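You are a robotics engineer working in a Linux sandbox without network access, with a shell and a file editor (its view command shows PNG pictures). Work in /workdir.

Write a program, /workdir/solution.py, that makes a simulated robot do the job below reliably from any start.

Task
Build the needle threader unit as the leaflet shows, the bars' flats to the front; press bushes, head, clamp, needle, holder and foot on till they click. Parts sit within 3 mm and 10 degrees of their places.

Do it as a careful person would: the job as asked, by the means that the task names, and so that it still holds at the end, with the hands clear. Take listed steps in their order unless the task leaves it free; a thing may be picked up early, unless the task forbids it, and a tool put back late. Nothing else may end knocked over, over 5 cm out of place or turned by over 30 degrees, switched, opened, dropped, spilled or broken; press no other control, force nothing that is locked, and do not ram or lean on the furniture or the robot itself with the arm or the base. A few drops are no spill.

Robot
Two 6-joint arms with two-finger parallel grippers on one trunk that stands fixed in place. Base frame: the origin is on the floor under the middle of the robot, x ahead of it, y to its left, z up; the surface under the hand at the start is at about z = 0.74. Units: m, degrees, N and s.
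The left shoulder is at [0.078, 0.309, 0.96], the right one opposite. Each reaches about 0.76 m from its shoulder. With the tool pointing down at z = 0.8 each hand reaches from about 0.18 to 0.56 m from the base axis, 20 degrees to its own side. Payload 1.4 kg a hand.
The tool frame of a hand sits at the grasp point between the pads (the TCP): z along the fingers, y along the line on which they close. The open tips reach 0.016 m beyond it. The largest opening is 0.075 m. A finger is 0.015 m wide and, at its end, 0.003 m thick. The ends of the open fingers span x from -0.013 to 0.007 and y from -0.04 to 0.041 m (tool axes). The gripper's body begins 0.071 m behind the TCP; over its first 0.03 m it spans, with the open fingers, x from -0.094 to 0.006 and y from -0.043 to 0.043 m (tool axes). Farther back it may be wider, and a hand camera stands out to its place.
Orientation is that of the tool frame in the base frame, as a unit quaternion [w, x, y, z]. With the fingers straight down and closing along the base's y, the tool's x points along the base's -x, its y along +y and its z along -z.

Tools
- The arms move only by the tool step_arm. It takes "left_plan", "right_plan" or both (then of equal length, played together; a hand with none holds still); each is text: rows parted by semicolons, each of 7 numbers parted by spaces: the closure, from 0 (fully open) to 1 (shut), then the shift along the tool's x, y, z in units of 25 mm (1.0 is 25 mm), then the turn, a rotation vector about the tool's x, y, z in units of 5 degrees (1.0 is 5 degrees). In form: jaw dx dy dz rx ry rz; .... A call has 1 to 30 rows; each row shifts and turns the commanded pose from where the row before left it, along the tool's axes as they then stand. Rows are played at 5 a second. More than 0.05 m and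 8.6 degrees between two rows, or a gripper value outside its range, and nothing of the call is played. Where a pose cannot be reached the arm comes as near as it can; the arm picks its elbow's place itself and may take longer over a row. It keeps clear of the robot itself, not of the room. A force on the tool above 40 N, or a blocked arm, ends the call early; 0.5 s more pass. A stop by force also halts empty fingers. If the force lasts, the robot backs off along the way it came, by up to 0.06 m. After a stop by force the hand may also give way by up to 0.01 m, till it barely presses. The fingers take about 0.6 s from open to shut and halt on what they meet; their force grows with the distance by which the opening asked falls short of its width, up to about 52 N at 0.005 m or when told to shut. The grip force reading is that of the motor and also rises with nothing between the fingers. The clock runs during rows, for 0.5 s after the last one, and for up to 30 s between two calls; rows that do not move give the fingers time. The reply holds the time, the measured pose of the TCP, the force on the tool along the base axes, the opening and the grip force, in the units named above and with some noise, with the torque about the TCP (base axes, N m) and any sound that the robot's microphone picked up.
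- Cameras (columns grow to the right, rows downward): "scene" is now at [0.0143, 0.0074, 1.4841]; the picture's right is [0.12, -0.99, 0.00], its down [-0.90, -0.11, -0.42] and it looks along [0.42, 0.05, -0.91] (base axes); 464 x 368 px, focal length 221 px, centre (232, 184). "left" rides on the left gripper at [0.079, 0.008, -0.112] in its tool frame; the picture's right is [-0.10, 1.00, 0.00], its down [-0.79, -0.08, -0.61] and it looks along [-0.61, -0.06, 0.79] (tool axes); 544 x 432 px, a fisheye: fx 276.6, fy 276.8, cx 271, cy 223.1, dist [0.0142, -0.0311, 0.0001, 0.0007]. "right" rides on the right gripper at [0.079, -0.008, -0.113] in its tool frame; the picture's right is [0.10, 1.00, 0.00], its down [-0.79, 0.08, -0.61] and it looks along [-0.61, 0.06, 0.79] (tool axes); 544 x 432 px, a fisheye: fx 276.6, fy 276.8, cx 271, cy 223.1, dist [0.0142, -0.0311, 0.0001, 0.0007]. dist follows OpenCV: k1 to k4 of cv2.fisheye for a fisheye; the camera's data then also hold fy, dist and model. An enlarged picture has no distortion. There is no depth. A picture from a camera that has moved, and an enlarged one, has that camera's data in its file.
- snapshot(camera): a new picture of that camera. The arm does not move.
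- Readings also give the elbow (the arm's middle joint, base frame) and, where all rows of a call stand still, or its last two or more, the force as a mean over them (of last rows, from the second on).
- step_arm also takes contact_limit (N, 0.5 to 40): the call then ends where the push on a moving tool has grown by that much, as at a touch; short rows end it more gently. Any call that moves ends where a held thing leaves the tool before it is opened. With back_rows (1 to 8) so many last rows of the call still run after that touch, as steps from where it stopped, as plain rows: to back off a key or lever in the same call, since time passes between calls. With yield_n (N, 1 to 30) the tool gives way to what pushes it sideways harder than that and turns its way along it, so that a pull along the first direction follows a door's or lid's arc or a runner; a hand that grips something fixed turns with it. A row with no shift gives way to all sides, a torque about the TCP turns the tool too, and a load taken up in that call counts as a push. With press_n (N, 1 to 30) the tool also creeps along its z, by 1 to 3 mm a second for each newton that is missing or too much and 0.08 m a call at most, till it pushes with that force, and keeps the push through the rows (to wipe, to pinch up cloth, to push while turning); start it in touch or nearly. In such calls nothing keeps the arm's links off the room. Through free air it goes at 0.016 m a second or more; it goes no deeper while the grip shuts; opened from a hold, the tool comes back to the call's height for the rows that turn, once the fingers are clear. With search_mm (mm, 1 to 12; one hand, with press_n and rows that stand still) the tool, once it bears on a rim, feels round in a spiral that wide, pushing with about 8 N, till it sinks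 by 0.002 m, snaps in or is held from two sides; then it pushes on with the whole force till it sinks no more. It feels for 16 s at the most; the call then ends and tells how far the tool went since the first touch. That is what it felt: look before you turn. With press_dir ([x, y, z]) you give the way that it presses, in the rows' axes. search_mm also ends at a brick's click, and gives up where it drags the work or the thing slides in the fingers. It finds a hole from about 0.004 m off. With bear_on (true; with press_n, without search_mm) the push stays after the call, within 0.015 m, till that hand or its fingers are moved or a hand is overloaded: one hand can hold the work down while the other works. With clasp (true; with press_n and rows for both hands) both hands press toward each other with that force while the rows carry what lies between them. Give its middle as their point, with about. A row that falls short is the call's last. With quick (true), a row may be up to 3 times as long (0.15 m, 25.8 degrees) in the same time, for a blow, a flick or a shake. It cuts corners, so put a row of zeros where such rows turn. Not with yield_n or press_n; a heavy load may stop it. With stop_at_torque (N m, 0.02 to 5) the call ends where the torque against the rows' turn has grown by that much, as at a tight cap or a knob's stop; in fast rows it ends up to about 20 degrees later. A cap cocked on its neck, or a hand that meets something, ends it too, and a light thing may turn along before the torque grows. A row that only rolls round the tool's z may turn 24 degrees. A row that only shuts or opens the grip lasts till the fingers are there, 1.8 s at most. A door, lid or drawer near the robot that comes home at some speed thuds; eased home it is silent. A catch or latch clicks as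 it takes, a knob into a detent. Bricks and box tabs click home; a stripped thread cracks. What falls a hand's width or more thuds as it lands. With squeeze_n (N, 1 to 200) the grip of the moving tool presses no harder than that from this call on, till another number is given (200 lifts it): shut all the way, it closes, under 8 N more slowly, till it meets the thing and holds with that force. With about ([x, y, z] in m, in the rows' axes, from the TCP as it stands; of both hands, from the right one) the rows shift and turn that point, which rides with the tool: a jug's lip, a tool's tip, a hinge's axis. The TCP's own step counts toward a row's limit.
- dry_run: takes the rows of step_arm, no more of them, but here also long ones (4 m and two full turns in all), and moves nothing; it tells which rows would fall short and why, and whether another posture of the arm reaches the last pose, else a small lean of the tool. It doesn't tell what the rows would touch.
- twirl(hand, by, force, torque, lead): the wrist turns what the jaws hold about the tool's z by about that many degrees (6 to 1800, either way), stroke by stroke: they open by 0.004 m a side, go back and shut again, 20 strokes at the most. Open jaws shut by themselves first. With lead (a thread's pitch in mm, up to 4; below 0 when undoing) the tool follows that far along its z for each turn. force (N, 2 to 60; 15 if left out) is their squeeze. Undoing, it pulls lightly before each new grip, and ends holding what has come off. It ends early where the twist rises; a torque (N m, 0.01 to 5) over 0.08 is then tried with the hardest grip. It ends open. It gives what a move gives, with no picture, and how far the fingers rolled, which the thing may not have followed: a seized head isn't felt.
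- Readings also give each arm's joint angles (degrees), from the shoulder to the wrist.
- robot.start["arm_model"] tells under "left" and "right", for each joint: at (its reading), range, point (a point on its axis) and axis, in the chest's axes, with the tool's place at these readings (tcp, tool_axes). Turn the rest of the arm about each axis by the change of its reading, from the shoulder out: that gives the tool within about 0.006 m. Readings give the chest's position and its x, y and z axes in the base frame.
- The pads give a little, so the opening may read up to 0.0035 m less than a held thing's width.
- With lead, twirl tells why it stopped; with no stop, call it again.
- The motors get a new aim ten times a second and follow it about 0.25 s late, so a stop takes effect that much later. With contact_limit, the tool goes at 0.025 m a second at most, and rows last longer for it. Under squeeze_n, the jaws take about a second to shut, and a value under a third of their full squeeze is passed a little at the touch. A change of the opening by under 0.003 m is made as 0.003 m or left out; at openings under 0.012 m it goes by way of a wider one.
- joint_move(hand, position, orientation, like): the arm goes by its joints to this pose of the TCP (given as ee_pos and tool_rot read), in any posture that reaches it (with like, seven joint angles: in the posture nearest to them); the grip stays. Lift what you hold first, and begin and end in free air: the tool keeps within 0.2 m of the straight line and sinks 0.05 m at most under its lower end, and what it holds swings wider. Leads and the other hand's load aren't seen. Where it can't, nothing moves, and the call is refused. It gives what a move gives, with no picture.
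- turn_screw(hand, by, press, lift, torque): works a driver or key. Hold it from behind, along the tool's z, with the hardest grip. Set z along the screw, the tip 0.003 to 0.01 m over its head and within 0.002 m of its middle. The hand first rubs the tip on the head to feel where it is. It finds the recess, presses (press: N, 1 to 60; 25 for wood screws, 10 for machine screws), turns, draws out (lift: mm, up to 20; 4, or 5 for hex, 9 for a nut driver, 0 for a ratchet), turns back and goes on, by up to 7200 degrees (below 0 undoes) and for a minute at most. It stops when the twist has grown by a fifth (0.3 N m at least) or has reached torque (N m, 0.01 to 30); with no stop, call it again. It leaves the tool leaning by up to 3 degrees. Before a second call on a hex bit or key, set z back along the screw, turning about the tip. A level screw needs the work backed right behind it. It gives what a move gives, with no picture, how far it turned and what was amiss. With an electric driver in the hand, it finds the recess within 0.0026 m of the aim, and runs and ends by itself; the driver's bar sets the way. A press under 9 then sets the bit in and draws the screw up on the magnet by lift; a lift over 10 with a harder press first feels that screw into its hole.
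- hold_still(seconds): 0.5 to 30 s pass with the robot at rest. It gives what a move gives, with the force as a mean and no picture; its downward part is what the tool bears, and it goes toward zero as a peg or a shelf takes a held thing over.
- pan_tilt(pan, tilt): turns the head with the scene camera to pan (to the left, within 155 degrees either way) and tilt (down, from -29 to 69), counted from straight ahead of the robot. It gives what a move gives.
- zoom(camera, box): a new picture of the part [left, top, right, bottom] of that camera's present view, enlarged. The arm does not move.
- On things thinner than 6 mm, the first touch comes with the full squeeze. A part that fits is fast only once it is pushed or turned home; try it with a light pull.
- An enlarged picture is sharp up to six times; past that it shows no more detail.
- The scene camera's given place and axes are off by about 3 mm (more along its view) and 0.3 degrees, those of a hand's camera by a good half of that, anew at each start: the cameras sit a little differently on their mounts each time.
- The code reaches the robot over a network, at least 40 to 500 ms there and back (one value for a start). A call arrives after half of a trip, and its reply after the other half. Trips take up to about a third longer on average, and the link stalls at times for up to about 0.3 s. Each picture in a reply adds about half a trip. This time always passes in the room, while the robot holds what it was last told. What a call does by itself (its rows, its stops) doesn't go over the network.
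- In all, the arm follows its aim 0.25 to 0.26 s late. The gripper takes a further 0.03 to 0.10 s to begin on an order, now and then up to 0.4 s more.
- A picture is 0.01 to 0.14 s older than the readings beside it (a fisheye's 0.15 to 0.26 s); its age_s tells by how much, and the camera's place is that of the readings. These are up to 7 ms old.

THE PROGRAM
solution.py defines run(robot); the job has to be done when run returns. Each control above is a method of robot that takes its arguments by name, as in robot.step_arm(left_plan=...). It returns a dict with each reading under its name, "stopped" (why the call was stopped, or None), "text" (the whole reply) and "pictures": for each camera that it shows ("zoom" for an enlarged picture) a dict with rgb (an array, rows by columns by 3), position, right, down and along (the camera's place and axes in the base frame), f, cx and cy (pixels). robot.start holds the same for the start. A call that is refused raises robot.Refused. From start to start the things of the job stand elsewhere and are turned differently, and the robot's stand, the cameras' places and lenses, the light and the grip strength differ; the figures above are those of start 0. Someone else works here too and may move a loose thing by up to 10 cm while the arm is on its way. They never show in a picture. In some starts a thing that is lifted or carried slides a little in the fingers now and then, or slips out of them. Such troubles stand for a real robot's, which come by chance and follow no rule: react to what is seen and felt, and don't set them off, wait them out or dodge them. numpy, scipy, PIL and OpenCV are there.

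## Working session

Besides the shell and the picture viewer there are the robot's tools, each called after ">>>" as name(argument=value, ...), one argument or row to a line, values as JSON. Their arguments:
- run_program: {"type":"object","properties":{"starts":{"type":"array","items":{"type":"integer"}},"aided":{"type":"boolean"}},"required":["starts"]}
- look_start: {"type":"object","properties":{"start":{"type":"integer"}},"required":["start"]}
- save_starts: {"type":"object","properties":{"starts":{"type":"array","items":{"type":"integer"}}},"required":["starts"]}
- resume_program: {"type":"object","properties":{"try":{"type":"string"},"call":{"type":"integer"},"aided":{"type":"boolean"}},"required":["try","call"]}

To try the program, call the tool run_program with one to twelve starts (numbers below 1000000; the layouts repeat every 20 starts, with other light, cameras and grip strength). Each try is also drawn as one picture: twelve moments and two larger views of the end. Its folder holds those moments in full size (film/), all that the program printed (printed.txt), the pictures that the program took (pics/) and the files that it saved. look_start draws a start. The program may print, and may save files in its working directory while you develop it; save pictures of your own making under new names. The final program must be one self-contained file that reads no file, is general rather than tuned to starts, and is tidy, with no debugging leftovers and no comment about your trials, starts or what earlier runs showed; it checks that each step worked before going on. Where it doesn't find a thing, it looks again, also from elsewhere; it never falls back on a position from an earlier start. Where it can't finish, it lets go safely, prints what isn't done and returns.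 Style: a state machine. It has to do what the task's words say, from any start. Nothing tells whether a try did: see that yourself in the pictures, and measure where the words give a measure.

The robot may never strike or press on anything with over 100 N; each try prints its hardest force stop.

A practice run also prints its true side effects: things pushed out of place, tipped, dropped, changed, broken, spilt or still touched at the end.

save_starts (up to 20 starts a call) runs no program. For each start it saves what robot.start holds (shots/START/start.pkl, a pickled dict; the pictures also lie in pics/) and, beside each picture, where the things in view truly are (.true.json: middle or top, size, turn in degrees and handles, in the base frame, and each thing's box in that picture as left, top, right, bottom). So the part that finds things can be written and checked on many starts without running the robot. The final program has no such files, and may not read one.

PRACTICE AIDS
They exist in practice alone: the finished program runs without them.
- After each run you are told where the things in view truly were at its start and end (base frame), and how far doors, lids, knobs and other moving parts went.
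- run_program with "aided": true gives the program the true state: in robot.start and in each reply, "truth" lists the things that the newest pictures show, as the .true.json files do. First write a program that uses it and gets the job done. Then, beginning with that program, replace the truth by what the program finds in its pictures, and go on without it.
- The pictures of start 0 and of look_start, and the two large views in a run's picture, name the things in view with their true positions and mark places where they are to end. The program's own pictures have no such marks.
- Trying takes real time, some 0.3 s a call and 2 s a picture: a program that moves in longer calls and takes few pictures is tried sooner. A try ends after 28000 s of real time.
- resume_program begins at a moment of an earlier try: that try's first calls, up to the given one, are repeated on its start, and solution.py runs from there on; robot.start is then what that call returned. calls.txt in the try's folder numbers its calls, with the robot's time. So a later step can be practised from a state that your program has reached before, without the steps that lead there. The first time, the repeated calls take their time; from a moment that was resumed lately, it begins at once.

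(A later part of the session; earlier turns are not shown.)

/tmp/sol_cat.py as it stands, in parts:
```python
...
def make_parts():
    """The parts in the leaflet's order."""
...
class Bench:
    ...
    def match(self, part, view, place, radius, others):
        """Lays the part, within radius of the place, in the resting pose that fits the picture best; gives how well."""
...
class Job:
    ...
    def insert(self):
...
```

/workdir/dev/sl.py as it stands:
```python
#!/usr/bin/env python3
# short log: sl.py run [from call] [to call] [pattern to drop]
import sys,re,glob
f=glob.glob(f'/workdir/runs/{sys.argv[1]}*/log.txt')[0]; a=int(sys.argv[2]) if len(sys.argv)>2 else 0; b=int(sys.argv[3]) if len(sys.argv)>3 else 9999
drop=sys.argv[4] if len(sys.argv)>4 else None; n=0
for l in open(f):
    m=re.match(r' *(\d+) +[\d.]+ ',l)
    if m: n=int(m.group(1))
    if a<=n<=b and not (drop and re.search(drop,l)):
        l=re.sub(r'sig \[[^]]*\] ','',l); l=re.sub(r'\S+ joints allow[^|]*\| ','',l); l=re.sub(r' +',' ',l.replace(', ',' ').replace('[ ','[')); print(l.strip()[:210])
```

```bash
cd /workdir; python3 dev/sl.py 054_start528 830 1265 'nudge|settle|real|slide|wiggle|push' | cut -c1-150 | awk 'NR<=220'
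```

```text
833 1729.1 PRESS needle gap 0.8 off [0.74 0.54 5.86] tilt [1.55 1.17] yaw 0.5
838 1736.7 fit Z all 0.46/2055 part 0.65/29 right [0.5 0.9 -0.3 -0.1 -0.0 -0.1] needle [0.6 0.1 -0.5 0.5 -0.2 -0.0] presser b [0.1 0.2 1.4] needle ba 
838 1736.7 true needle [-2.5 0.5 2.4] yaw 1/1 tilt 5/1
838 1736.7 alt part 0.68/29 [1.2 0.2 -0.2 0.4 0.1 -0.0]
838 1736.7 BACK_OFF needle gap 0.8 off [1.21 0.16 5.56] tilt [0.81 1.09] yaw 0.5
838 1736.7 LIFT needle gap 0.8 off [1.21 0.16 5.56] tilt [0.81 1.09] yaw 0.5 hold [3.29 -0.07 -2.16 0.53 -3.75 -0.08]
839 1740.8 CARRY needle gap 0.8 off [0.27 0.23 22.03] tilt [0.93 1.23] yaw 0.6
841 1742.9 fit W all 0.55/1932 part 0.45/26 right [-0.2 -0.3 0.2 0.1 0.0 0.1] presser b [0.1 -0.1 0.6] needle ba [0.1 0.1 0.6] shaft [-0.1 -0.3 -5.7]
841 1742.9 true needle [-2.4 0.1 1.9] yaw 1/-0 tilt 4/0
842 1742.9 fit Z all 0.49/1878 part 0.77/24 right [0.2 -0.1 -0.1 0.0 0.0 -0.0] needle [0.1 0.3 -0.0 0.2 -0.5 0.0] presser b [0.1 0.1 -0.4] needle ba [
842 1742.9 true needle [-1.6 -0.1 1.5] yaw 1/0 tilt 4/1
842 1742.9 alt part 0.72/27 [-1.2 0.3 1.2 0.8 1.6 0.0]
842 1742.9 ALIGN needle gap 0.8 off [0.77 0.98 23.5 ] tilt [-0.51 0.24] yaw 0.0 hold [2.76 0.14 -1.68 0.28 -4.09 -0.06]
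848 1753.5 fit Z all 0.47/1973 part 0.56/33 right [0.0 0.2 -0.1 -0.0 -0.0 -0.0] needle [-0.0 0.1 0.0 0.6 1.0 -0.0] presser b [0.1 0.2 1.1] needle ba [
848 1753.5 true needle [-2.5 0.4 1.4] yaw 0/-1 tilt 4/2
848 1753.5 alt part 0.73/33 [-0.1 0.4 0.1 1.2 -0.3 -0.0]
848 1753.5 ENGAGE needle gap 0.8 off [0.07 -0.04 12.54] tilt [1.42 -1.09] yaw -0.7
854 1770.1 PRESS needle gap 0.8 off [0.69 0.39 5.94] tilt [1.76 -0.53] yaw -0.7
859 1777.7 fit Z all 0.46/2048 part 0.59/30 right [0.6 0.9 -0.3 -0.1 -0.0 -0.1] needle [0.4 0.1 -0.1 0.6 0.3 -0.0] presser b [0.1 0.3 1.6] needle ba [
859 1777.7 true needle [-2.8 0.3 2. ] yaw 0/-1 tilt 4/1
859 1777.7 alt part 0.65/27 [0.1 0.2 -0.3 0.9 1.4 -0.0]
859 1777.7 BACK_OFF needle gap 0.8 off [1.5 -0.08 5.94] tilt [0.96 -0.64] yaw -0.8
859 1777.7 LIFT needle gap 0.8 off [1.5 -0.08 5.94] tilt [0.96 -0.64] yaw -0.8 hold [3.02 -0.06 -1.81 0.7 -3.29 -0.06]
860 1781.9 CARRY needle gap 0.8 off [0.41 2.51 21.73] tilt [1.08 -0.53] yaw -0.5
862 1784.1 fit W all 0.54/1986 part 0.24/25 right [-1.5 -1.4 0.4 0.2 -0.1 0.2] presser b [0.1 0.2 -0.5] needle ba [-0.0 -0.0 0.6] shaft [-0.1 -0.4 -5.
862 1784.1 true needle [-2.3 -0.3 1.6] yaw 1/-0 tilt 4/0
863 1784.1 fit Z all 0.48/1872 part 0.52/23 right [0.2 -0.4 0.3 0.0 0.1 -0.0] needle [0.3 -0.1 -0.2 0.0 -0.3 -0.0] presser b [-0.0 0.1 -2.4] needle ba
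863 1784.1 true needle [-1.8 -0.1 2. ] yaw 1/-0 tilt 4/1
863 1784.1 alt part 0.47/29 [0.2 -0.1 -0.5 -0.0 0.6 -0.0]
863 1784.1 ALIGN needle gap 0.8 off [1.85 -3.21 19.91] tilt [-0.17 0.81] yaw -0.4 hold [2.91 -0.3 -1.9 0.11 -3.87 -0.08]
868 1792.9 fit Z all 0.48/1968 part 0.61/32 right [0.2 -0.0 0.1 -0.0 0.0 -0.0] needle [0.4 0.2 -0.2 0.6 0.2 -0.0] presser b [0.1 0.1 0.5] needle ba [0
868 1792.9 true needle [-2.5 0.1 2. ] yaw 1/-0 tilt 4/1
868 1792.9 alt part 0.69/31 [-0.9 0.3 0.7 0.9 1.7 -0.0]
868 1792.9 ENGAGE needle gap 0.8 off [0.34 0.24 12.99] tilt [0.4 -0.98] yaw -0.4
874 1809.7 PRESS needle gap 0.8 off [1.34 -0.24 6.01] tilt [0.76 -0.31] yaw -0.5
879 1817.2 fit Z all 0.47/2033 part 0.63/20 right [1.3 1.6 -0.6 -0.2 -0.0 -0.2] needle [-0.0 0.2 0.1 -0.2 0.1 -0.0] presser b [0.1 0.2 0.4] needle ba 
879 1817.2 true needle [-2. -0.3 1.8] yaw 1/-0 tilt 4/1
879 1817.2 alt part 0.80/27 [0.7 0.2 -0.1 0.8 0.7 -0.0]
879 1817.2 BACK_OFF needle gap 0.8 off [0.82 0.2 6.16] tilt [0.68 0.41] yaw -0.4
879 1817.2 LIFT needle gap 0.8 off [0.82 0.2 6.16] tilt [0.68 0.41] yaw -0.4 hold [2.61 -0.02 -1.59 -0.17 -3.43 -0.08]
880 1821.2 CARRY needle gap 0.8 off [0.04 2.16 22.01] tilt [0.64 0.39] yaw -0.3
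882 1827.6 fit W all 0.56/1935 part 0.54/18 right [-0.4 -0.7 0.3 0.1 0.1 0.2] presser b [-0.3 -0.1 -0.0] needle ba [0.1 0.1 -0.1] shaft [0.3 0.2 0.7]
882 1827.6 true needle [-2.2 0.2 1.1] yaw 2/-0 tilt 4/0
883 1827.6 fit Z all 0.58/839 part 0.44/33 right [0.2 -0.1 0.3 0.1 -0.0 -0.1] needle [0.6 0.3 -0.1 0.9 -0.3 -0.0] presser b [-0.0 -0.0 0.4] needle ba 
883 1827.6 true needle [-2.6 -0.3 1.6] yaw 2/-0 tilt 4/1
883 1827.6 alt part 0.56/29 [0.8 0.4 -0.1 0.9 -1.3 -0.0]
883 1827.6 ALIGN needle gap 0.8 off [-117.38 -122.33 -136.63] tilt [-0.2 -1.09] yaw -0.1 hold [3.23 0.11 -1.73 0.98 -3.91 -0.07]
890 1839.7 fit Z all 0.55/751 part 0.31/30 right [-0.6 -1.5 0.4 0.2 -0.0 0.1] needle [0.8 0.1 -0.1 0.3 -0.8 -0.0] presser b [-0.0 -0.0 0.0] needle ba 
890 1839.7 true needle [-2.4 -0.1 1.7] yaw 0/-2 tilt 4/0
890 1839.7 alt part 0.29/30 [0.7 0.1 0.0 0.4 0.2 -0.0]
896 1848.1 fit Z all 0.57/793 part 0.61/36 right [0.3 0.7 -0.1 -0.1 -0.0 -0.0] needle [1.0 0.5 -0.2 1.6 -1.3 -0.0] presser b [-0.0 -0.0 0.3] needle ba
896 1848.1 true needle [-2. 0.4 1.5] yaw 2/-0 tilt 5/1
896 1848.1 alt part 0.50/26 [-0.9 0.5 0.4 1.2 1.8 -0.0]
898 1850.5 fit Z all 0.57/798 part 0.59/34 right [-0.1 0.0 -0.1 0.0 -0.0 -0.0] needle [0.8 0.5 -0.0 1.6 -1.2 -0.0] presser b [0.0 0.0 0.3] needle ba [
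898 1850.5 true needle [-2. -0.2 2.1] yaw 2/0 tilt 5/0
898 1850.5 alt part 0.45/25 [0.1 0.5 0.4 1.4 0.3 -0.1]
901 1856.0 ENGAGE needle gap 0.8 off [-116.63 -121.6 -148.61] tilt [-0.07 -0.5 ] yaw -0.0
907 1871.8 BACK_OFF needle gap 0.8 off [-115.99 -122.35 -152.1 ] tilt [-0.08 0.25] yaw -0.1
907 1871.8 LIFT needle gap 0.8 off [-115.99 -122.35 -152.1 ] tilt [-0.08 0.25] yaw -0.1 hold [3.79 0.37 -1.8 1.7 -4.77 -0.05]
908 1874.4 CARRY needle gap 0.8 off [-116.87 -123.36 -138.81] tilt [-0.09 0.29] yaw -0.1
910 1876.5 fit W all 0.57/1858 part 0.52/23 right [0.0 0.1 -0.1 -0.1 0.1 0.0] presser b [-0.3 -0.1 0.2] needle ba [0.1 0.1 -0.2] shaft [0.2 0.2 0.7]
910 1876.5 true needle [-2.2 0.1 1.5] yaw 3/0 tilt 5/0
911 1876.5 fit Z all 0.59/814 part 0.45/24 right [0.2 -0.1 0.1 0.1 0.0 -0.0] needle [-0.0 -0.0 -0.0 0.0 -0.0 -0.0] presser b [0.0 0.0 0.2] needle ba [
911 1876.5 true needle [-2. 0.2 1.7] yaw 3/0 tilt 5/0
911 1876.5 alt part 0.48/32 [-0.1 -0.0 -0.0 0.0 0.7 -0.0]
911 1876.5 ALIGN needle gap 0.8 off [-118.05 -122.17 -137.76] tilt [0.02 -0.13] yaw 0.1 hold [3.77 0.34 -1.85 1.71 -4.78 -0.05]
917 1886.9 fit Z all 0.57/782 part 0.46/29 right [-0.2 -0.4 0.3 0.1 -0.0 0.1] needle [0.0 0.1 0.1 0.2 0.0 -0.0] presser b [0.0 0.0 0.1] needle ba [-0.
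917 1886.9 true needle [-2. 0.5 2. ] yaw 3/-0 tilt 5/0
917 1886.9 alt part 0.59/31 [0.8 0.1 -0.3 0.3 -1.3 0.0]
918 1889.3 ENGAGE needle gap 0.8 off [-115.89 -121.61 -148.08] tilt [-0.03 -0.26] yaw -0.9
924 1904.8 BACK_OFF needle gap 0.8 off [-115.85 -122.3 -152.1 ] tilt [0.01 0.4 ] yaw -1.0
924 1904.8 LIFT needle gap 0.8 off [-115.85 -122.3 -152.1 ] tilt [0.01 0.4 ] yaw -1.0 hold [4.03 0.46 -1.81 1.86 -4.76 -0.04]
925 1907.5 CARRY needle gap 0.8 off [-116.73 -123.5 -138.46] tilt [0.06 0.44] yaw -1.1
927 1909.6 fit W all 0.56/1834 part 0.45/23 right [0.2 1.0 -0.4 -0.2 0.0 -0.1] presser b [-0.4 -0.2 0.2] needle ba [0.1 0.0 -0.2] shaft [0.2 0.1 0.8]
927 1909.6 true needle [-2.5 0. 2. ] yaw 4/0 tilt 5/0
928 1909.6 fit Z all 0.60/828 part 0.56/28 right [0.2 0.0 0.1 0.1 0.0 -0.0] needle [-0.1 -0.0 -0.1 0.0 0.0 0.0] presser b [-0.0 -0.0 0.2] needle ba [0
928 1909.6 true needle [-2.3 0.1 2.2] yaw 4/0 tilt 5/0
928 1909.6 alt part 0.61/29 [-0.9 -0.1 0.2 -0.0 1.5 -0.0]
928 1909.6 ALIGN needle gap 0.8 off [-120.73 -123.07 -138.28] tilt [0. 0.01] yaw 0.4 hold [3.98 0.44 -1.9 1.9 -4.72 -0.04]
935 1921.2 fit Z all 0.57/796 part 0.45/29 right [0.1 0.1 -0.3 -0.0 -0.1 -0.0] needle [0.0 -0.0 0.0 0.1 0.0 -0.0] presser b [0.0 0.0 0.1] needle ba [-
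935 1921.2 true needle [-2.7 0.6 1.7] yaw 4/0 tilt 5/0
935 1921.2 alt part 0.51/30 [1.1 0.0 -0.5 0.1 -1.9 0.1]
935 1921.2 ENGAGE needle gap 0.8 off [-116.27 -121.63 -147.73] tilt [-0.27 0.25] yaw 0.3
941 1937.7 BACK_OFF needle gap 0.8 off [-116.07 -122.36 -152.1 ] tilt [-0.1 0.77] yaw 0.3
941 1937.7 LIFT needle gap 0.8 off [-116.07 -122.36 -152.1 ] tilt [-0.1 0.77] yaw 0.3 hold [4.38 0.47 -1.93 1.99 -4.75 -0.04]
942 1940.4 CARRY needle gap 0.8 off [-116.96 -124.24 -137.92] tilt [0.23 0.98] yaw 0.1
944 1942.5 fit W all 0.58/1819 part 0.45/21 right [0.1 0.5 -0.1 -0.2 0.0 -0.0] presser b [-0.3 -0.1 -0.0] needle ba [0.1 0.0 0.0] shaft [0.2 0.1 0.7]
944 1942.5 true needle [-3.2 0.7 2.2] yaw 5/0 tilt 6/0
945 1942.5 fit Z all 0.60/816 part 0.60/28 right [0.2 -0.1 0.2 0.1 -0.0 -0.0] needle [-0.1 0.0 -0.1 -0.1 -0.0 0.0] presser b [-0.0 -0.0 0.2] needle ba
945 1942.5 true needle [-3.1 0.8 2.6] yaw 5/0 tilt 6/0
945 1942.5 alt part 0.62/29 [-1.1 -0.1 0.3 -0.2 2.0 -0.1]
945 1942.5 ALIGN needle gap 0.8 off [-119.05 -122.85 -138.67] tilt [0.24 0.37] yaw 0.2 hold [4.33 0.52 -2.05 1.93 -4.77 -0.04]
948 1948.3 fit Z all 0.56/788 part 0.59/29 right [-0.4 -1.0 0.3 0.1 -0.0 0.1] needle [0.0 0.1 0.0 0.2 0.0 -0.0] presser b [-0.0 -0.0 0.2] needle ba [0
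948 1948.3 true needle [-3.3 -0.1 2.1] yaw 5/0 tilt 5/0
948 1948.3 alt part 0.54/27 [0.1 0.2 0.0 0.3 0.1 -0.0]
949 1950.7 ENGAGE needle gap 0.8 off [-116.29 -121.26 -147.48] tilt [0.11 -0.16] yaw -0.0
955 1966.3 BACK_OFF needle gap 0.8 off [-116.23 -123.17 -152.31] tilt [0.32 0.46] yaw -0.2
955 1966.3 LIFT needle gap 0.8 off [-116.23 -123.17 -152.31] tilt [0.32 0.46] yaw -0.2 hold [4.38 0.59 -1.92 2.17 -4.72 -0.03]
956 1969.0 CARRY needle gap 0.8 off [-118.81 -123.94 -138.11] tilt [0.16 0.37] yaw -0.1
958 1971.1 fit W all 0.58/1850 part 0.44/20 right [-0.3 0.5 -0.2 -0.1 -0.0 0.0] presser b [-0.2 -0.1 0.1] needle ba [0.1 0.1 -0.1] shaft [0.1 0.0 0.8]
958 1971.1 true needle [-3.3 0.5 2.1] yaw 5/-0 tilt 5/0
959 1971.1 fit Z all 0.60/816 part 0.64/27 right [0.2 -0.1 0.1 0.1 0.0 -0.1] needle [-0.1 -0.0 -0.2 -0.1 -0.1 0.0] presser b [0.0 0.0 0.2] needle ba [
959 1971.1 true needle [-2.9 0.7 2.5] yaw 5/-0 tilt 5/0
959 1971.1 alt part 0.59/28 [-0.5 -0.1 -0.0 -0.2 0.6 -0.0]
959 1971.1 ALIGN needle gap 0.8 off [-117.03 -122.73 -137.52] tilt [-0.25 0.28] yaw -0.1 hold [4.32 0.42 -2.08 1.86 -4.82 -0.04]
964 1979.9 fit Z all 0.57/792 part 0.45/28 right [0.7 1.0 -0.3 -0.1 -0.1 -0.1] needle [0.0 0.1 0.0 0.2 0.0 -0.0] presser b [0.0 0.0 0.1] needle ba [0.
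964 1979.9 true needle [-2.9 0.3 2.4] yaw 5/0 tilt 5/0
964 1979.9 alt part 0.44/27 [-0.1 0.2 0.2 0.3 0.9 -0.0]
969 1986.7 fit Z all 0.57/794 part 0.50/27 right [-0.4 -0.6 0.1 0.1 0.0 0.0] needle [0.0 0.1 0.1 0.2 0.0 -0.0] presser b [0.0 0.0 0.2] needle ba [0.0 
969 1986.7 true needle [-2.9 0.6 2.5] yaw 5/0 tilt 5/0
969 1986.7 alt part 0.50/29 [0.4 0.2 -0.1 0.2 -0.2 0.0]
970 1989.1 ENGAGE needle gap 0.8 off [-116.22 -122.18 -148.51] tilt [-0.2 -0.21] yaw -0.2
976 2004.6 BACK_OFF needle gap 0.8 off [-115.94 -121.78 -152.1 ] tilt [-0.33 0.26] yaw -0.0
977 2007.1 RELEASE needle gap 0.8 off [-114.35 -123.08 -152.46] tilt [-0.86 -0.05] yaw -0.1
979 2013.4 SEARCH needle
979 2013.4 PLAN needle
979 2013.4 APPROACH needle right (0 50) (0 50) at [381. -133. 754.]
983 2031.2 fit W all 0.58/1872 part -0.07/35 right [-0.7 -1.3 0.2 -0.1 0.2 -0.1] presser b [-0.1 -0.0 0.0] needle ba [0.1 0.0 -0.3] shaft [0.1 -0.1 0.
983 2031.2 MOVED needle [17. 3. -12.9] yaw 10/0 tilt 109/0 [397. -127. 759.]
984 2031.2 fit Z all 0.45/822 part 0.00/54 right [-0.2 0.5 0.6 0.2 0.1 0.1] presser b [0.0 0.0 0.0] needle ba [0.0 0.0 0.0]
984 2031.2 true needle [17. 3. -12.9] yaw 10/0 tilt 109/0
984 2031.2 GRASP needle
990 2043.3 fit Z all 0.44/740 part 0.03/66 right [-0.3 0.5 0.6 0.0 -0.1 -0.0] presser b [0.0 0.0 0.0]
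990 2043.3 true needle [17. 3. -12.9] yaw 10/0 tilt 109/0
992 2046.6 fit Z all 0.49/623 part 0.38/16 right [0.0 0.1 0.0 -0.0 -0.0 -0.0] needle [0.0 0.0 0.0 -0.2 0.0 0.0] presser b [0.0 0.0 0.0]
992 2046.6 MOVED needle [16. -0.1 -12. ] yaw -1/0 tilt 108/0 [396. -130. 760.]
992 2046.6 LIFT needle gap 0.7 off [-118. -122.96 -158.09] tilt [0.02 0.17] yaw 0.0 hold [0.25 -0.23 0.24 -0.02 0.21 0.45]
993 2050.5 CARRY needle gap 0.7 off [-117.51 -122.21 -136.07] tilt [0.03 0.09] yaw 0.1
995 2059.6 fit W all 0.51/1796 part 0.08/19 right [0.5 -0.6 -0.8 0.0 -0.1 0.0] needle [0.0 -0.1 -0.0 -0.0 0.0 -0.0] presser b [-0.1 0.2 0.1] needle ba
995 2059.6 true needle [17.9 0.2 -12.1] yaw -1/-0 tilt 108/0
995 2059.6 alt part 0.04/14 [0.7 -0.0 3.0 -0.0 -0.7 -0.0]
996 2059.6 fit Z all 0.49/1841 part 0.39/24 right [0.2 -0.1 0.1 -0.1 -0.0 -0.0] needle [0.0 0.1 0.0 -0.1 0.0 -0.0] presser b [-0.3 0.1 -0.9] needle ba
996 2059.6 MOVED needle [18. 0.2 -12. ] yaw -1/-0 tilt 108/0 [513. -9. 942.]
996 2059.6 alt part 0.49/18 [0.7 0.1 3.2 -0.1 -1.2 0.0]
996 2059.6 ALIGN needle gap 0.7 off [-2.95 -2.3 23.93] tilt [-0.04 0.34] yaw -0.1 hold [0.26 -0.17 0.27 -0.12 0.23 0.45]
1012 2085.1 fit Z all 0.51/1872 part 0.36/17 right [0.2 0.4 -0.2 -0.0 0.0 -0.1] needle [0.0 -0.4 -0.0 -0.0 -0.0 -0.0] presser b [-0.3 0.1 -1.8] needle
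1012 2085.1 true needle [17.3 0.2 -11.5] yaw -1/1 tilt 109/1
1012 2085.1 alt part 0.08/5 [0.4 -0.1 0.0 -0.1 -0.3 -0.0]
1027 2109.4 fit Z all 0.49/1882 part 0.40/23 right [-0.1 -0.5 0.2 0.1 -0.0 -0.0] needle [-0.0 0.1 -0.0 0.1 -0.0 -0.0] presser b [-0.4 0.0 -0.4] needle
1027 2109.4 true needle [17.9 -0.2 -10.9] yaw -2/-0 tilt 107/1
1027 2109.4 alt part 0.77/8 [0.3 0.1 8.8 0.2 -0.1 0.0]
1042 2131.5 fit Z all 0.50/1896 part 0.37/25 right [0.1 0.1 0.1 -0.0 0.0 0.0] needle [0.0 -0.5 -0.0 -0.7 -0.0 -0.0] presser b [-0.4 0.2 -2.1] needle b
1042 2131.5 true needle [17.3 0.2 -12.3] yaw -1/0 tilt 109/1
1042 2131.5 alt part 0.30/31 [1.0 -0.5 -6.2 -1.0 -1.6 -0.0]
1057 2153.6 fit Z all 0.49/1908 part 0.36/20 right [0.0 0.0 -0.4 -0.1 0.0 -0.0] needle [0.0 -0.6 -0.0 -0.2 -0.0 -0.0] presser b [-0.3 -0.1 -1.9] needl
1057 2153.6 true needle [17. 1.6 -12.1] yaw -1/0 tilt 109/2
1057 2153.6 alt part 0.43/35 [2.0 -0.6 -2.6 -1.2 -2.8 -0.0]
1057 2153.6 ENGAGE needle gap 0.7 off [1.53 -3. 12.09] tilt [1.34 -1.9 ] yaw 0.1
1058 2156.3 INSERT needle gap 0.7 off [1.33 -3.98 5.01] tilt [2.06 -1.35] yaw 0.2
1059 2158.8 PRESS needle gap 0.7 off [0.51 -3.57 -1.17] tilt [-0.01 0.47] yaw -0.1
1064 2166.5 fit Z all 0.49/1976 part 0.48/15 right [0.1 -0.4 0.4 0.1 0.0 -0.0] needle [-0.0 0.3 0.0 0.1 0.0 -0.0] presser b [-0.0 0.2 0.4] needle ba [
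1064 2166.5 true needle [18.3 -0. -11.6] yaw -1/-0 tilt 107/0
1064 2166.5 alt part 0.62/13 [-0.7 0.2 1.3 0.0 0.5 0.0]
1064 2166.5 RELEASE needle gap 0.7 off [0.74 -3.04 -1.42] tilt [-0.23 0.25] yaw -0.3
1065 2169.0 !! step_arm None heard: thud
1066 2172.5 CHECK needle
1067 2172.5 fit Z all 0.50/1732 part 0.20/38 right [0.3 0.3 0.2 -0.1 -0.0 -0.0] needle [-0.1 1.0 -0.5 -2.1 -0.2 0.1] presser b [-0.1 0.3 -0.5] needle 
1067 2172.5 MOVED needle [ 56. -77.6 -175.5] yaw 110/-0 tilt 91/2 [554. -83. 754.]
1067 2172.5 PLAN needle
1067 2172.5 APPROACH needle right (0 40) (0 40) at [499. -9. 911.]
1071 2179.2 fit W all 0.54/2011 part 0.26/33 right [0.5 1.5 -0.8 -0.1 0.1 -0.1] presser b [-0.1 -0.2 0.8] needle ba [-0.1 0.2 1.1] shaft [-0.0 -0.3 -4
1071 2179.2 true needle [ 55.7 -78. -175.5] yaw 110/1 tilt 91/3
1072 2179.2 fit Z all 0.37/1571 part 0.01/51 right [0.3 -0.1 0.1 -0.0 0.0 0.0] presser b [-0.1 0.2 0.7] needle ba [-0.0 0.1 0.1] shaft [-0.0 -0.5 -6.0
1072 2179.2 true needle [ 55.9 -77.7 -175.5] yaw 110/-0 tilt 91/2
1072 2179.2 GRASP needle
1086 2203.5 fit Z all 0.36/1203 part 0.16/66 right [-1.0 -1.2 1.0 0.0 -0.3 0.1] presser b [-0.1 0.4 0.1] needle ba [-0.0 0.4 -0.6] shaft [0.0 -0.2 -5.
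1086 2203.5 true needle [ 55. -77.9 -175.6] yaw 110/-1 tilt 91/2
1089 2207.3 fit Z all 0.37/1248 part 0.15/66 right [1.3 1.1 -0.7 -0.1 -0.2 -0.1] presser b [-0.1 0.4 -0.1] needle ba [-0.1 0.2 -0.4] shaft [0.0 -0.4 -
1089 2207.3 true needle [ 55.7 -78. -175.6] yaw 110/-1 tilt 91/3
1093 2212.7 fit Z all 0.37/1211 part 0.15/65 right [-0.0 0.0 -0.1 0.0 -0.1 0.0] presser b [-0.1 0.4 0.2] needle ba [-0.0 0.2 -0.6] shaft [0.0 -0.4 -5.
1093 2212.7 true needle [ 55.6 -77.9 -175.6] yaw 110/-1 tilt 91/2
1094 2216.0 TROUBLE the fingers closed to 0.0 mm
1094 2216.0 RECOVER needle
1097 2222.4 SEARCH needle
1097 2222.4 PLAN needle
1097 2222.4 APPROACH needle right (0 50) (0 50) at [381. -133. 754.]
1101 2246.5 fit W all 0.52/1852 part 0.04/34 right [0.4 -0.7 0.5 0.0 0.1 -0.1] presser b [-0.3 -0.1 0.2] needle ba [0.0 0.0 -0.4] shaft [-0.1 -0.2 0.4
1102 2246.5 fit Z all 0.40/834 part 0.11/52 right [0.4 0.1 0.3 0.1 0.0 -0.1] presser b [0.0 0.0 0.0] needle ba [0.0 0.0 0.0]
1102 2246.5 MOVED needle [174. 47. -17.9] yaw 110/0 tilt 91/0 [554. -83. 754.]
1102 2246.5 GRASP needle
1112 2265.2 fit Z all 0.44/737 part 0.03/66 right [0.2 0.2 -0.2 -0.1 0.0 0.1] presser b [0.0 0.0 0.0]
1112 2265.2 true needle [174. 47. -17.9] yaw 110/0 tilt 91/0
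1116 2273.0 TROUBLE the fingers closed to 0.0 mm
1116 2273.0 RECOVER needle
1119 2279.6 SEARCH needle
1129 2290.0 PLAN needle
1129 2290.0 APPROACH needle right (-3 38) (-22 20) at [668. -225. 741.]
1134 2330.4 fit W all 0.72/579 right [-0.1 -0.9 -0.1 -0.1 0.2 0.0]
1134 2330.4 MOVED needle [-114.2 120.2 13.2] yaw 110/176 tilt 91/90 [554. -83. 754.]
1134 2330.4 IDENTIFY needle
1135 2330.4 fit Z all 0.73/361 right [0.0 -0.0 0.3 -0.0 0.1 -0.0]
1135 2330.4 true needle [-114.2 120.2 13.2] yaw 110/176 tilt 91/90
1135 2330.4 MISS_PART needle
1135 2330.4 SEARCH needle
1145 2342.5 PLAN needle
1145 2342.5 APPROACH needle right (-9 45) (-22 20) at [674. -139. 742.]
1150 2380.2 fit W all 0.60/547 right [0.1 -0.0 -0.2 0.1 -0.0 -0.0]
1150 2380.2 MOVED needle [-116.7 71.5 13.3] yaw 110/-180 tilt 91/91 [554. -83. 754.]
1150 2380.2 IDENTIFY needle
1151 2380.2 fit Z all 0.64/272 right [-0.1 -0.0 0.0 -0.0 0.0 0.0]
1151 2380.2 true needle [-116.7 71.5 13.3] yaw 110/-180 tilt 91/91
1151 2380.2 MISS_PART needle
1151 2380.2 SEARCH needle
1161 2392.7 PLAN needle
1161 2392.7 MISS_PART needle
1161 2392.7 SEARCH needle
1169 2417.6 PLAN needle
1169 2417.6 MISS_PART needle
1169 2417.6 SEARCH needle
1177 2442.4 PLAN needle
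1177 2442.4 MISS_PART needle
1177 2442.4 SEARCH needle
1185 2468.3 PLAN needle
1185 2468.3 MISS_PART needle
1185 2468.3 SEARCH needle
1193 2494.7 PLAN needle
1193 2494.7 APPROACH needle left (-9 45) (31 20) at [670. 115. 742.]
1198 2535.8 fit W all 0.76/502 left [0.0 -1.1 -0.4 0.2 0.1 0.2]
1198 2535.8 MOVED needle [-118.1 -220.1 13.3] yaw 110/-9 tilt 91/91 [554. -83. 754.]
1198 2535.8 IDENTIFY needle
```

```bash
cd /workdir; cat dev/harness.py; cat src/s3*
```

```text
import sys,os,traceback,copy
sys.path.insert(0,'/workdir/dev')
import ld
from ld import *
class Spy:
    def __init__(s,robot,n=0): s.r=robot; s.n=n; s.t=robot.start['time']; s.start=robot.start; s.Refused=robot.Refused; s.truth={}
    def __getattr__(s,name):
        f=getattr(s.r,name)
        def call(**k):
            s.n+=1; r=f(**k); s.t=r.get('time',s.t)
            tx=r.get('text','')
            if r.get('truth'): s.truth=r['truth']
            if 'left_ft_torque' in r: s.last=r
            extra=[l for l in tx.split('\n') if not l.startswith(('time','left_','right_','chest','head pan'))] if name in('step_arm','hold_still','joint_move') else []
            ex=' | '.join(extra).strip()
            if r.get('stopped') or any(w in tx.lower() for w in ('click','thud','sound','heard','slip','left the')): log('   !!',name,r.get('stopped'),ex[:300])
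            RAW.write(f'{s.n} {name} {str(k)[-160:]}\n   {ex[:300]}\n')
            return r
        return call
class P(pickle.Pickler):
    def persistent_id(s,o): return 'robot' if isinstance(o,Spy) else 'none' if isinstance(o,Shape) or (isinstance(o,np.ndarray) and o.size>100000) else None
class U(pickle.Unpickler):
    def persistent_load(s,i): return SPY if i=='robot' else None
    def find_class(s,m,n): return getattr(ld,n) if m=='ld' else super().find_class(m,n)
def log(*a): print(f'{SPY.n:4d} {SPY.t:6.1f}',*a,file=OUT,flush=True)
def deg(s): return np.asarray(s)/np.repeat([1,DEG],3)
NAMES={'shaft':'threader shaft','lever':'threader lever','rear bush':'bronze bush','front bush':'bronze bush','head':'threader head','clamp':'needle clamp','needle':'machine needle','holder':'foot holder','foot':'zigzag foot','frame':'head frame'}
SAID={}
def truth(job):
    T=SPY.truth; SPY.truth={}
    if isinstance(T,dict): T=[t for v in T.values() for t in (v if isinstance(v,list) else [v])]
    for p in [job.bench.frame]+job.bench.parts:
        c=[t for t in T if t['name']==NAMES.get(p.name,p.name)]
        if not c or not getattr(p,'known',True): continue
        W=p.world(); m=carry(W,(p.shape.bounds[0]+p.shape.bounds[1])/2)
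        t=min(c,key=lambda t:np.linalg.norm(np.array(t['centre'])*1000-m)); e=np.array(t['centre'])*1000-m
        if p is job.bench.frame and (SPY.n>20 or 'off' in SAID): SAID.setdefault('off',e)
        if 'off' not in SAID: return
        e=e-SAID['off']
        far=np.linalg.norm(e)>3.5 and len(c)>=1+('bush' in p.name) and np.linalg.norm(e-SAID.get(p.name,0))>2
        if far: SAID[p.name]=e
        if p is job.part or far: log('      MOVED' if far else '      true',p.name,e.round(1),'yaw %.0f/%.0f tilt %s/%.0f'%(t['yaw']+90,np.degrees(np.arctan2(W[1,0],W[0,0])),t.get('tilt'),np.degrees(np.arccos(min(W[2,2],1)))),np.array(t['centre'])*1000 if far else '')
def upgrade(job):
    b=job.bench; nb=Bench(SPY)
    fresh=Job(type('R',(),dict(start=pickle.load(open('/workdir/shots/0/start.pkl','rb')))))
    for old,new in zip([job,b]+job.hands,[fresh,nb]+fresh.hands):
        for k,v in vars(new).items(): vars(old).setdefault(k,v)
    for p,n in zip(b.parts,nb.parts):
        for k,v in vars(n).items():
            if k not in('local','parent','cov','known','done','weight') and (k not in vars(p) or k in('home','seat','onto','gate','grip','width','yaws','lift','press','shape','squeeze','proof')): setattr(p,k,v)
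        if p.done and p.parent is b.frame and p.onto!='frame':
            p.attach(b.named[p.onto],p.cov); p.weight=p.idle_weight
    for k in('board','stands','frame','room','plate','deck','on_deck'): getattr(b,k).shape=getattr(nb,k).shape
    b.deck.parent=b.on_deck.parent=b.frame
    for p in b.parts:
        if p.cov is None and p.parent is b.board: p.put(b.board,p.local) if p.known else None
    b.frame.seat=np.eye(4); b.rods=[b.named[r.name] for r in nb.rods]
    for h in job.hands:
        for f,sg in zip(h.fingers,(1,-1)): f.shape=finger_shape(sg)
        h.tool.shape=palm_shape(h.side); h.screens[2].shape=Shape(h.tool.shape.solids[0])
def main(robot,resume=None,stop=None,verbose=True,patch=None):
    global SPY,OUT,RAW
    OUT=open('log.txt','w'); RAW=open('raw.txt','w'); SPY=Spy(robot); os.makedirs('ov',exist_ok=True); os.makedirs('ck',exist_ok=True)
    open('cat.py','w').write(ld.SRC)
    solve=Fit.solve
    ota=Hand.take
    def ta(h,reply): ota(h,reply); h.force=np.array(reply.get(h.name+'_mean force',reply[h.name+'_force']))
    Hand.take=ta
    def solve2(f,loose=()):
        t0=time.time(); pre=[(b.local,b.cov) for b in f.free+list(loose)]; solve(f,loose)
        v=f.views[0]; inn=[(b.name[:9],deg(step_between(p,b.local)).round(1).tolist()[(3 if b in loose else 0):]) for b,(p,c) in zip(f.free,pre)]
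        job=JOB[0]; sp=''
        if job.part is not None and job.part in f.bodies: sp='part %.2f/%d'%f.support([job.part])
        if len(f.bodies)==1: log('      alt',sp,inn[0][1]); return
        log('   fit','W' if v.dist is not None else 'Z','all %.2f/%d'%f.support(f.bodies),sp,*[f'{n} {x}' for n,x in inn])
        truth(job)
        Image.fromarray(overlay(v,f.bodies,f.obstacles,dot=0.7)).save(f'ov/{SPY.n:04d}.jpg',quality=88)
    Fit.solve=solve2
    ose=Hand.settle
    def se(h,goal,point,*a):
        e=deg(h.miss(goal,point)[0]); n=SPY.n; r=ose(h,goal,point,*a); log('   settle',e.round(1),'%d ->'%(SPY.n-n),deg(h.miss(goal,point)[0]).round(1)); return r
    Hand.settle=se
    onu=Hand.nudge
    def nu(h,c):
        q=h.q; onu(h,c); log('      nudge',c/DEG,(h.q-q)/DEG)
    Hand.nudge=nu
    owi=Hand.wiggle
    def wi(h,r):
        d=JOB[0].depth(); T=h.tool.local; owi(h,r); log('   wiggle',r,'depth %.1f -> %.1f'%(d,JOB[0].depth()),h.tool.local[:3,3]-T[:3,3],'F',h.force)
    Hand.wiggle=wi
    osl=Hand.slide
    def sl(h,goal,*a,**k):
        d=np.linalg.norm(goal[:3,3]-h.tool.local[:3,3]); osl(h,goal,*a,**k); log('   slide %.0f'%d,'miss',deg(h.miss(goal,np.zeros(3))[0]),'F',h.force,'gap %.1f'%h.gap)
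    Hand.slide=sl
    opl=Hand.play; DATA=open('plays.pkl','wb')
    def pl(h,aims,**k):
        a0,q0,t0=h.aim.copy(),h.q.copy(),SPY.t
        try:
            opl(h,aims,**k)
            if NOW[0] in('press','engage') and sys._getframe(1).f_code.co_name!='wiggle':
                j=JOB[0]; W=j.part.world(); log('     push depth %.1f'%j.depth(),'xy',(W[:3,3]-j.bench.seat_place(j.part))[:2].round(1),'tilt',(W[:2,2]/DEG).round(1),'M',np.array(SPY.last[h.name+'_ft_torque']),'F',h.force)
        finally: pickle.dump(dict(side=h.side,a0=a0,q0=q0,aims=np.array(aims),q=h.q.copy(),t0=t0,t=SPY.t,state=NOW[0],by=sys._getframe(1).f_code.co_name,F=h.force,n=SPY.n),DATA); DATA.flush()
    Hand.play=pl
    if resume:
        job,state,n=U(open(resume,'rb')).load(); SPY.n=n; upgrade(job)
    else: job,state=Job(SPY),'survey'
    JOB[:]=[job]
    class Stop(BaseException): pass
    names=[n for n in Job.__dict__ if n in STATES]
    for nm in names:
        def wrap(nm,old):
            def f(j):
                if nm in CHECK: OUT.write(f'# real {time.time()-T0:.0f}\n'); P(open(f'ck/{SPY.n:04d}_{nm}_{(j.part.name if j.part else "").replace(" ","_")}.pkl','wb')).dump((j,nm,SPY.n))
                if stop and stop(j,nm): raise Stop()
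                info=''; NOW[0]=nm
                if nm=='approach':
                    g=lambda T:(round(np.degrees(np.arctan2(-T[0,1],T[1,1]))),round(np.degrees(np.arccos(min(-T[2,2],1)))))
                    info=f'{j.hand.name} {g(j.pick.tool)} {g(j.place.tool)} at {j.part.world()[:3,3].round()}'
                elif nm in('lift','carry','align','engage','insert','press','release','back_off'):
                    W=inverse(j.bench.frame.world())@j.part.world()
                    info=f'gap {j.hand.gap:.1f} off {W[:3,3]-j.part.seat[:3,3]} tilt {W[:2,2]/DEG} yaw {np.degrees(np.arctan2(W[1,0],W[0,0])):.1f}'
                    if nm in('lift','align'): info+=f' hold {deg(step_between(inverse(j.pick.grip),j.part.local))}'
                log(nm.upper(),j.part.name if j.part else '',info)
                try: return old(j)
                except (Interrupted,SPY.Refused) as e: log('   TROUBLE',e); raise
            f.__name__=nm
            return f
        setattr(Job,nm,wrap(nm,getattr(Job,nm)))
    if patch: patch(job)
    if resume: Job.survey=lambda j:getattr(j,state)
    try: job.run()
    except Stop: log('stopped by harness')
    except Exception: log(traceback.format_exc()); print(traceback.format_exc()[-600:])
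T0=time.time(); JOB=[]; NOW=['']
STATES='survey choose search plan approach grasp lift carry align engage insert press release check recover finish report identify miss_part back_off'.split()
CHECK=('choose','plan','grasp','carry','align','press','search','recover')


# ---------------------------------------------------------------- the kit (mm; x to the rear, y to the left, z up)

TABLE, MAT, BASE = -13.0, 0.2, 14.0     # the levels of the table, the board's mat and the frame's base
BOARD_HEIGHT = 753.0


def make_shapes():
    return dict(
        mat=Shape(box(-170, 120, -305, 305, -3, 0.2)),
        room=Shape(box(-500, 500, -900, 900, -40, TABLE), box(-175, 125, -310, 310, TABLE, -1),
                   beam(215, -40, 20, 335, -40, 280, 560, 30)),
        frame=Shape(box(-55, 55, -75, 75, 0.2, 14, 6, 0, 1),
                    box(-21, 34, -32, 42, 14.2, 26, 4, 0, 0.5), box(-21, 34, -32, 42, 26, 35, 4, 0, 0.5),
                    box(31, 42, -32, 42, 14.2, 96, 1, 0, 0.8), box(12, 31, 36, 42, 35, 86.5, 0.5),
                    box(-21, 40, -32, 42, 86.5, 96, 4, 0, 0.8), rod(-8, 32, 4, 96, 130, 0, 0.8),
                    hole(-2, -12, 11.8, 96, 1, 12), hole(17, -12, 11.8, 96, 1, 12), hole(-8, 16, 5.5, 96, 1, 12),
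                    hole(-2, -12, 7.75, 35, 1.1, 12, 2.7), hole(17, -12, 7.75, 35, 1.1, 12, 2.7), hole(-8, 16, 5.5, 35, 1, 12, 1.95),
                    rod(24, 12, 6.8, 96, 96.7), rod(24, 34, 6.8, 96, 96.7)),
        stands=Shape(rod(0, -135, 11, 0.2, 8.2), rod(0, -200, 13, 0.2, 8.2), rod(0, -265, 11, 0.2, 8.2),
                     rod(70, 200, 10.5, 0.2, 8.2), rod(0, 225, 9, 0.2, 8.2),
                     rod(-60, -135, 11, 0.2, 8.2), rod(-60, -200, 13, 0.2, 8.2), rod(-60, -265, 13, 0.2, 8.2),
                     rod(-60, 135, 9.2, 0.2, 8.2), rod(0, 135, 9.2, 0.2, 8.2), rod(0, 151, 9, 0.2, 8.2),
                     box(-4, 4, 161, 169, 0.2, 8.2), box(-64, -56, 143, 149, 0.2, 9),
                     box(57, 83, 122, 148, 0.2, 24.2, 3, 0, 0.9), box(57, 83, -148, -122, 0.2, 24.2, 3, 0, 0.9),
                     box(57, 83, -213, -187, 0.2, 24.2, 3, 0, 0.9), box(-129, -111, -144, -126, 0.2, 8.2, 3, 0, 0.8),
                     box(-133, -107, 122, 148, 0.2, 12.2, 3, 0, 0.8), hole(-120, 135, 12.5, 12.2, 0.9, 12),
                     box(-133, -107, 172, 198, 0.2, 12.2, 3, 0, 0.8), hole(-120, 185, 12.5, 12.2, 0.9, 12)),
        bush=Shape(rod(0, 0, 11.1, 0, 9, 0.6), rod(0, 0, 16, 9, 17, 0.4, 0.4), hole(0, 0, 7.35, 17, 1.25)),
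        shaft=Shape(rod(0, 0, 4.8, 0, 109, 0.5, 0.3, 12, 1.6), rod(0, 0, 3.5, 109, 117.6, 0, 0.5, 12, 1.1)),
        needle_bar=Shape(rod(0, 0, 7, 0, 122, 0.6, 0.4, 12, 2.4), rod(0, 0, 5.2, 122, 130.5, 0, 0.6, 12, 1.7)),
        presser_bar=Shape(rod(0, 0, 7, 0, 156, 0.6, 0.4, 12, 2.4), rod(0, 0, 5.2, 156, 164.5, 0, 0.6, 12, 1.7)),
        oil_ring=Shape(rod(0, 0, 14, 0, 7, 0.6, 0.7), hole(0, 0, 7.5, 7, 0.8)),
        presser_collar=Shape(rod(0, 0, 14, 0, 8, 0.4, 0.4), hole(0, 0, 7.4, 8, 0.8)),
        stop_collar=Shape(rod(0, 0, 11, 0, 8, 0.4, 0.4), hole(0, 0, 5.2, 8, 0.8)),
        presser_spring=Shape(coil(11.3, 1.2, 0.6, 33.4, 9.5, 0.5)),
        return_spring=Shape(coil(8.85, 0.9, 0.5, 21.5, 7.5, 0.5)),
        lever=Shape(box(-6.3, 6.3, -6.5, 21.5, 0, 8, 6, 0.4, 0.5), box(-6, 6, 20.5, 36, 0, 9.8, 1.3, 1, 1),
                    hole(0, 0, 5.55, 8, 0.6, 12), hole(0, 16, 5, 8, 0.6, 12)),
        head=Shape(rod(0, 0, 8.8, 0, 11.9, 0.3, 0.3), box(-3.4, 2.9, 3.6, 15, 0.9, 12, 0.8, 0.7, 0.7),
                   box(-1.3, 1.4, -13.2, -4, 1.4, 8.2), beam(-0.6, -12, 4.6, 12.8, -19.8, 4.6, 2.6, 6.4),
                   box(7.5, 13.4, -22.4, -17.7, 8, 11.8), box(-4.4, -2.6, -12.3, -7.1, 5, 10.8)),
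        clamp=Shape(box(-5, 5, -6.5, 6.5, 0, 9, 1.3, 0.3, 0.3), box(-5, 5, -6.5, 6.5, 9, 17.9, 1.3, 0, 0.3),
                    hole(0, 0, 2.4, 17.9, 1.6, 8), pin(0, 12.9, 4, -13.4, -6.5), pin(0, 12.9, 7.1, -18.5, -13.4)),
        needle=Shape(rod(0, 0, 2, 0, 12.7, 0.2, 0.3), rod(0, 0, 1, 12.7, 37.7, 0, 0.4)),
        holder=Shape(box(-6, 6, -6, 6, 0, 9, 1, 0.4, 0), box(-12.9, 5.9, -6, 6, 9, 14, 0.7, 0.4, 0.5),
                     rod(-7.5, 0, 6, 14, 19.5, 0, 0.6, 12, 2), box(5.8, 9.5, -2, 2, 4, 13, 0.5, 0.4, 0.4)),
        foot=Shape(box(-5.5, 5.5, -5.9, 5.9, 0, 7, 1), box(-6.7, 10.7, -7.8, 7.8, 7, 8.7),
                   box(-15.9, -6.6, 2.5, 7.8, 7, 8.7), box(-15.9, -6.6, -7.8, -2.5, 7, 8.7),
                   beam(-15.5, 5.15, 8, -21.1, 5.15, 4.8, 5.2, 2), beam(-15.5, -5.15, 8, -21.1, -5.15, 4.8, 5.2, 2)),
    )


class Part(Body):
    """A part of the unit and how it is handled.

    home and seat: where its origin, the foot of its axis, is on the board and in the frame
    onto: what carries it; entry: the height of its origin when the two first meet
    grip: where the fingers' lowest corner goes; width: what they then hold
    yaws: the directions from which it may be gripped, or None for a round part
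    lift: the rise that frees it from its stand; press: the push (N) that sends it home with a click, if any
    cant: its lean to the front (degrees) while it is fitted, where the push makes its carrier lean that way
    """

    def __init__(self, name, home, seat, onto, entry, grip, width, yaws=None, lift=18, press=0, cant=0):
        super().__init__(name, np.eye(4))
        self.home, self.seat, self.onto, self.gate = home, pose(seat, about(1, -cant * DEG)), onto, entry - seat[2]
        self.grip, self.width, self.yaws, self.lift, self.press = np.array(grip, float), width, yaws, lift, press
        spring = 'spring' in name
        self.reversible = not (yaws or press)       # the same either way up
        self.plain = not (yaws or spring)           # looks the same from all sides
        self.faint = spring or name == 'needle'     # hard to make out in a picture
        self.weight = self.idle_weight = 0.15 if self.faint or name == 'lever' else 1      # how much it counts as a landmark
        self.roll = 7 if name == 'head' else 0      # how far, in degrees, closing fingers may turn it
        self.proof = 0.12 if spring else 0.25       # the share of its edges that must show
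        self.squeeze = 20 if spring or name == 'oil ring' else 200
        self.known, self.done, self.failures = False, False, []

    def put(self, parent, local):
        """Takes the part to be on its stand, where its place is well known, or, with no parent, to lie loose."""
        self.parent, self.local, self.known = parent, local, True
        self.cov = spread([0.15, 0.15, 0.05], 0.5) if parent else lying_spread(local, 3, 8)


def make_parts():
    """The parts in the leaflet's order."""
    bar, square, across = range(-32, 33, 8), (0,), (-90, 90)
    return [
        Part('rear bush', None, (17, -12, 87), 'frame', 96, (0, 0, 12.8), 16, press=27),
        Part('front bush', None, (-2, -12, 87), 'frame', 96, (0, 0, 12.8), 16, press=27),
        Part('presser bar', (70, -200, 0.2), (17, -12, 26), 'frame', 104, (0, 0, 90), 7, bar, lift=34),
        Part('needle bar', (70, -135, 0.2), (-2, -12, 26), 'frame', 104, (0, 0, 86), 7, bar, lift=34),
        Part('shaft', (70, 135, 0.2), (-8, 16, 26), 'frame', 96, (0, 0, 92), 4.8, bar, lift=34),
        Part('presser spring', (0, -200, 8.2), (17, -12, 104), 'presser bar', 190.5, (0, 0, 16), 12.5, lift=30),
        Part('return spring', (70, 200, 8.2), (-8, 16, 96), 'shaft', 143.5, (0, 0, 8), 9.8, lift=25),
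        Part('oil ring', (0, -135, 8.2), (-2, -12, 104), 'needle bar', 156.5, (0, 0, 1.3), 14),
        Part('lever', (0, 135, 8.2), (-8, 16, 118), 'shaft', 143.5, (0, 14.75, -1), 42.5, square),
        Part('presser collar', (0, -265, 8.2), (17, -12, 138), 'presser bar', 190.5, (0, 0, 1.3), 14),
        Part('stop collar', (0, 225, 8.2), (-8, 16, 126), 'shaft', 143.5, (0, 0, 1.6), 11),
        Part('head', (-60, 135, 8.2), (-8, 16, 135), 'shaft', 143.5, (0, 1.8, 2), 8.8, across, press=23),
        Part('clamp', (-60, -135, 8.2), (-2, -12, 148), 'needle bar', 156.5, (0, -6, 6), 25, square, press=23),
        Part('needle', (-120, -135, 0.2), (-2, -12, 158.3), 'clamp', 166, (0, 0, 10.8), 2, (*square, *across), press=17),
        Part('holder', (-60, -200, 8.2), (17, -12, 182), 'presser bar', 190.5, (0, 0, 2), 12, square, press=23),
        Part('foot', (-60, -265, 8.2), (9.5, -12, 196), 'holder', 201.5, (0, 0, 1.6), 15.6, square, press=23, cant=2.4),
    ]
```

```bash
cd /workdir; ls runs | cut -c1-3 | sort | uniq -c | tail -22 | tr '\n' ' '; echo; cat > /tmp/bo.py <<'E'
import sys,re,glob
sys.path.insert(0,'/workdir/dev')
import ld
G={p.name:p.gate for p in ld.make_parts()}
for pre in sys.argv[1:]:
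  for f in sorted(glob.glob(f'/workdir/runs/{pre}*/log.txt')):
    last=None; tr=''; n0=0
    for l in open(f):
        m=re.match(r' *(\d+) +[\d.]+ +(true|MOVED) (.*?) \[(.*?)\] (.*)',l)
        if m: tr=(m.group(3),' '.join(m.group(4).split()),m.group(5)[:22],int(m.group(1)))
        m=re.match(r' *(\d+) +[\d.]+ ([A-Z_]+) (.*?) gap (\S+) off \[(.*?)\]',l)
        if m:
            if m.group(2)=='BACK_OFF':
                off=[float(x) for x in m.group(5).split()]
                if abs(off[0])<20: print(f[14:-8][:3],f[14:-8][9:],m.group(1),m.group(3)[:10].ljust(10),last[:3],'d-g %5.1f'%(off[2]-G[m.group(3)]),'xy %4.1f %4.1f'%tuple(off[:2]),'| err',tr[1],tr[2])
            last=m.group(2)
E
python3 /tmp/bo.py 048 049 050 051 052 054
```

```text
      1 033       1 034       1 035      12 036      12 037       4 038      12 039      12 040       1 041       1 042      12 043       1 044       1 045       1 046       1 047       1 048       6 049       1 050       1 051      12 052      12 053      12 054 
052 482 538 clamp      ENG d-g  -0.5 xy  0.7 -1.1 | err 0.6 -0.4 -0.4 yaw 2/1 tilt 1/0 
052 488 541 stop colla ENG d-g  -0.0 xy  2.0 -4.4 | err 1. -0.2 0. yaw -29/-30 tilt 1/1 
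052 488 610 head       ENG d-g  -0.1 xy  0.3 -4.5 | err -0.2 0.4 -0.1 yaw 1/0 tilt 0/0 
052 488 697 clamp      ENG d-g   0.0 xy  7.6  0.5 | err 0.6 -0.4 0. yaw -1/-0 tilt 1/0 
054 525 697 foot       ENG d-g  -0.0 xy  0.3  0.7 | err 1.6 -0.2 -1.1 yaw 0/-0 tilt 3/2 
054 528 604 head       ENG d-g   0.0 xy -0.9 -5.4 | err -0.3 -0.9 0.1 yaw 1/1 tilt 1/1 
054 528 619 head       ENG d-g  -0.1 xy -0.0 -4.1 | err 0.2 -0.6 0.2 yaw 0/0 tilt 1/1 
054 528 633 head       ENG d-g   0.0 xy  2.4 -5.0 | err 0.5 -0.2 0.3 yaw 1/1 tilt 1/1 
054 528 654 head       ENG d-g  -0.3 xy -1.3 -3.9 | err -0.2 0.2 0.1 yaw 0/-0 tilt 0/0 
054 528 797 needle     PRE d-g  -1.4 xy  1.2 -0.1 | err -2.6 -0. 1.7 yaw 2/2 tilt 2/2 
054 528 817 needle     PRE d-g  -1.7 xy  1.3 -0.3 | err -2.5 0. 1.9 yaw 1/1 tilt 4/1 
054 528 838 needle     PRE d-g  -2.1 xy  1.2  0.2 | err -2.5 0.5 2.4 yaw 1/1 tilt 5/1 
054 528 859 needle     PRE d-g  -1.8 xy  1.5 -0.1 | err -2.8 0.3 2. yaw 0/-1 tilt 4/1 
054 528 879 needle     PRE d-g  -1.5 xy  0.8  0.2 | err -2. -0.3 1.8 yaw 1/-0 tilt 4/1 
054 533 110 rear bush  ENG d-g  -0.2 xy -0.9 -5.0 | err -0. -0.3 -0.4 yaw -8/-76 tilt 1/0 
054 533 629 head       ENG d-g  -1.0 xy  0.6 -0.6 | err -0.1 0.8 0.5 yaw 0/-0 tilt 1/0 
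054 535 430 return spr ENG d-g   3.1 xy  5.8 -12.8 | err -0. 0.3 -0.2 yaw -76/-77 tilt 1/1 
054 535 455 return spr ENG d-g  -2.3 xy  0.2  1.6 | err -0.1 0.4 0.6 yaw -75/-76 tilt 1/0 
054 535 772 holder     ENG d-g  -1.1 xy -1.1 -1.1 | err -0.1 0.3 0.2 yaw 1/1 tilt 1/0 
```

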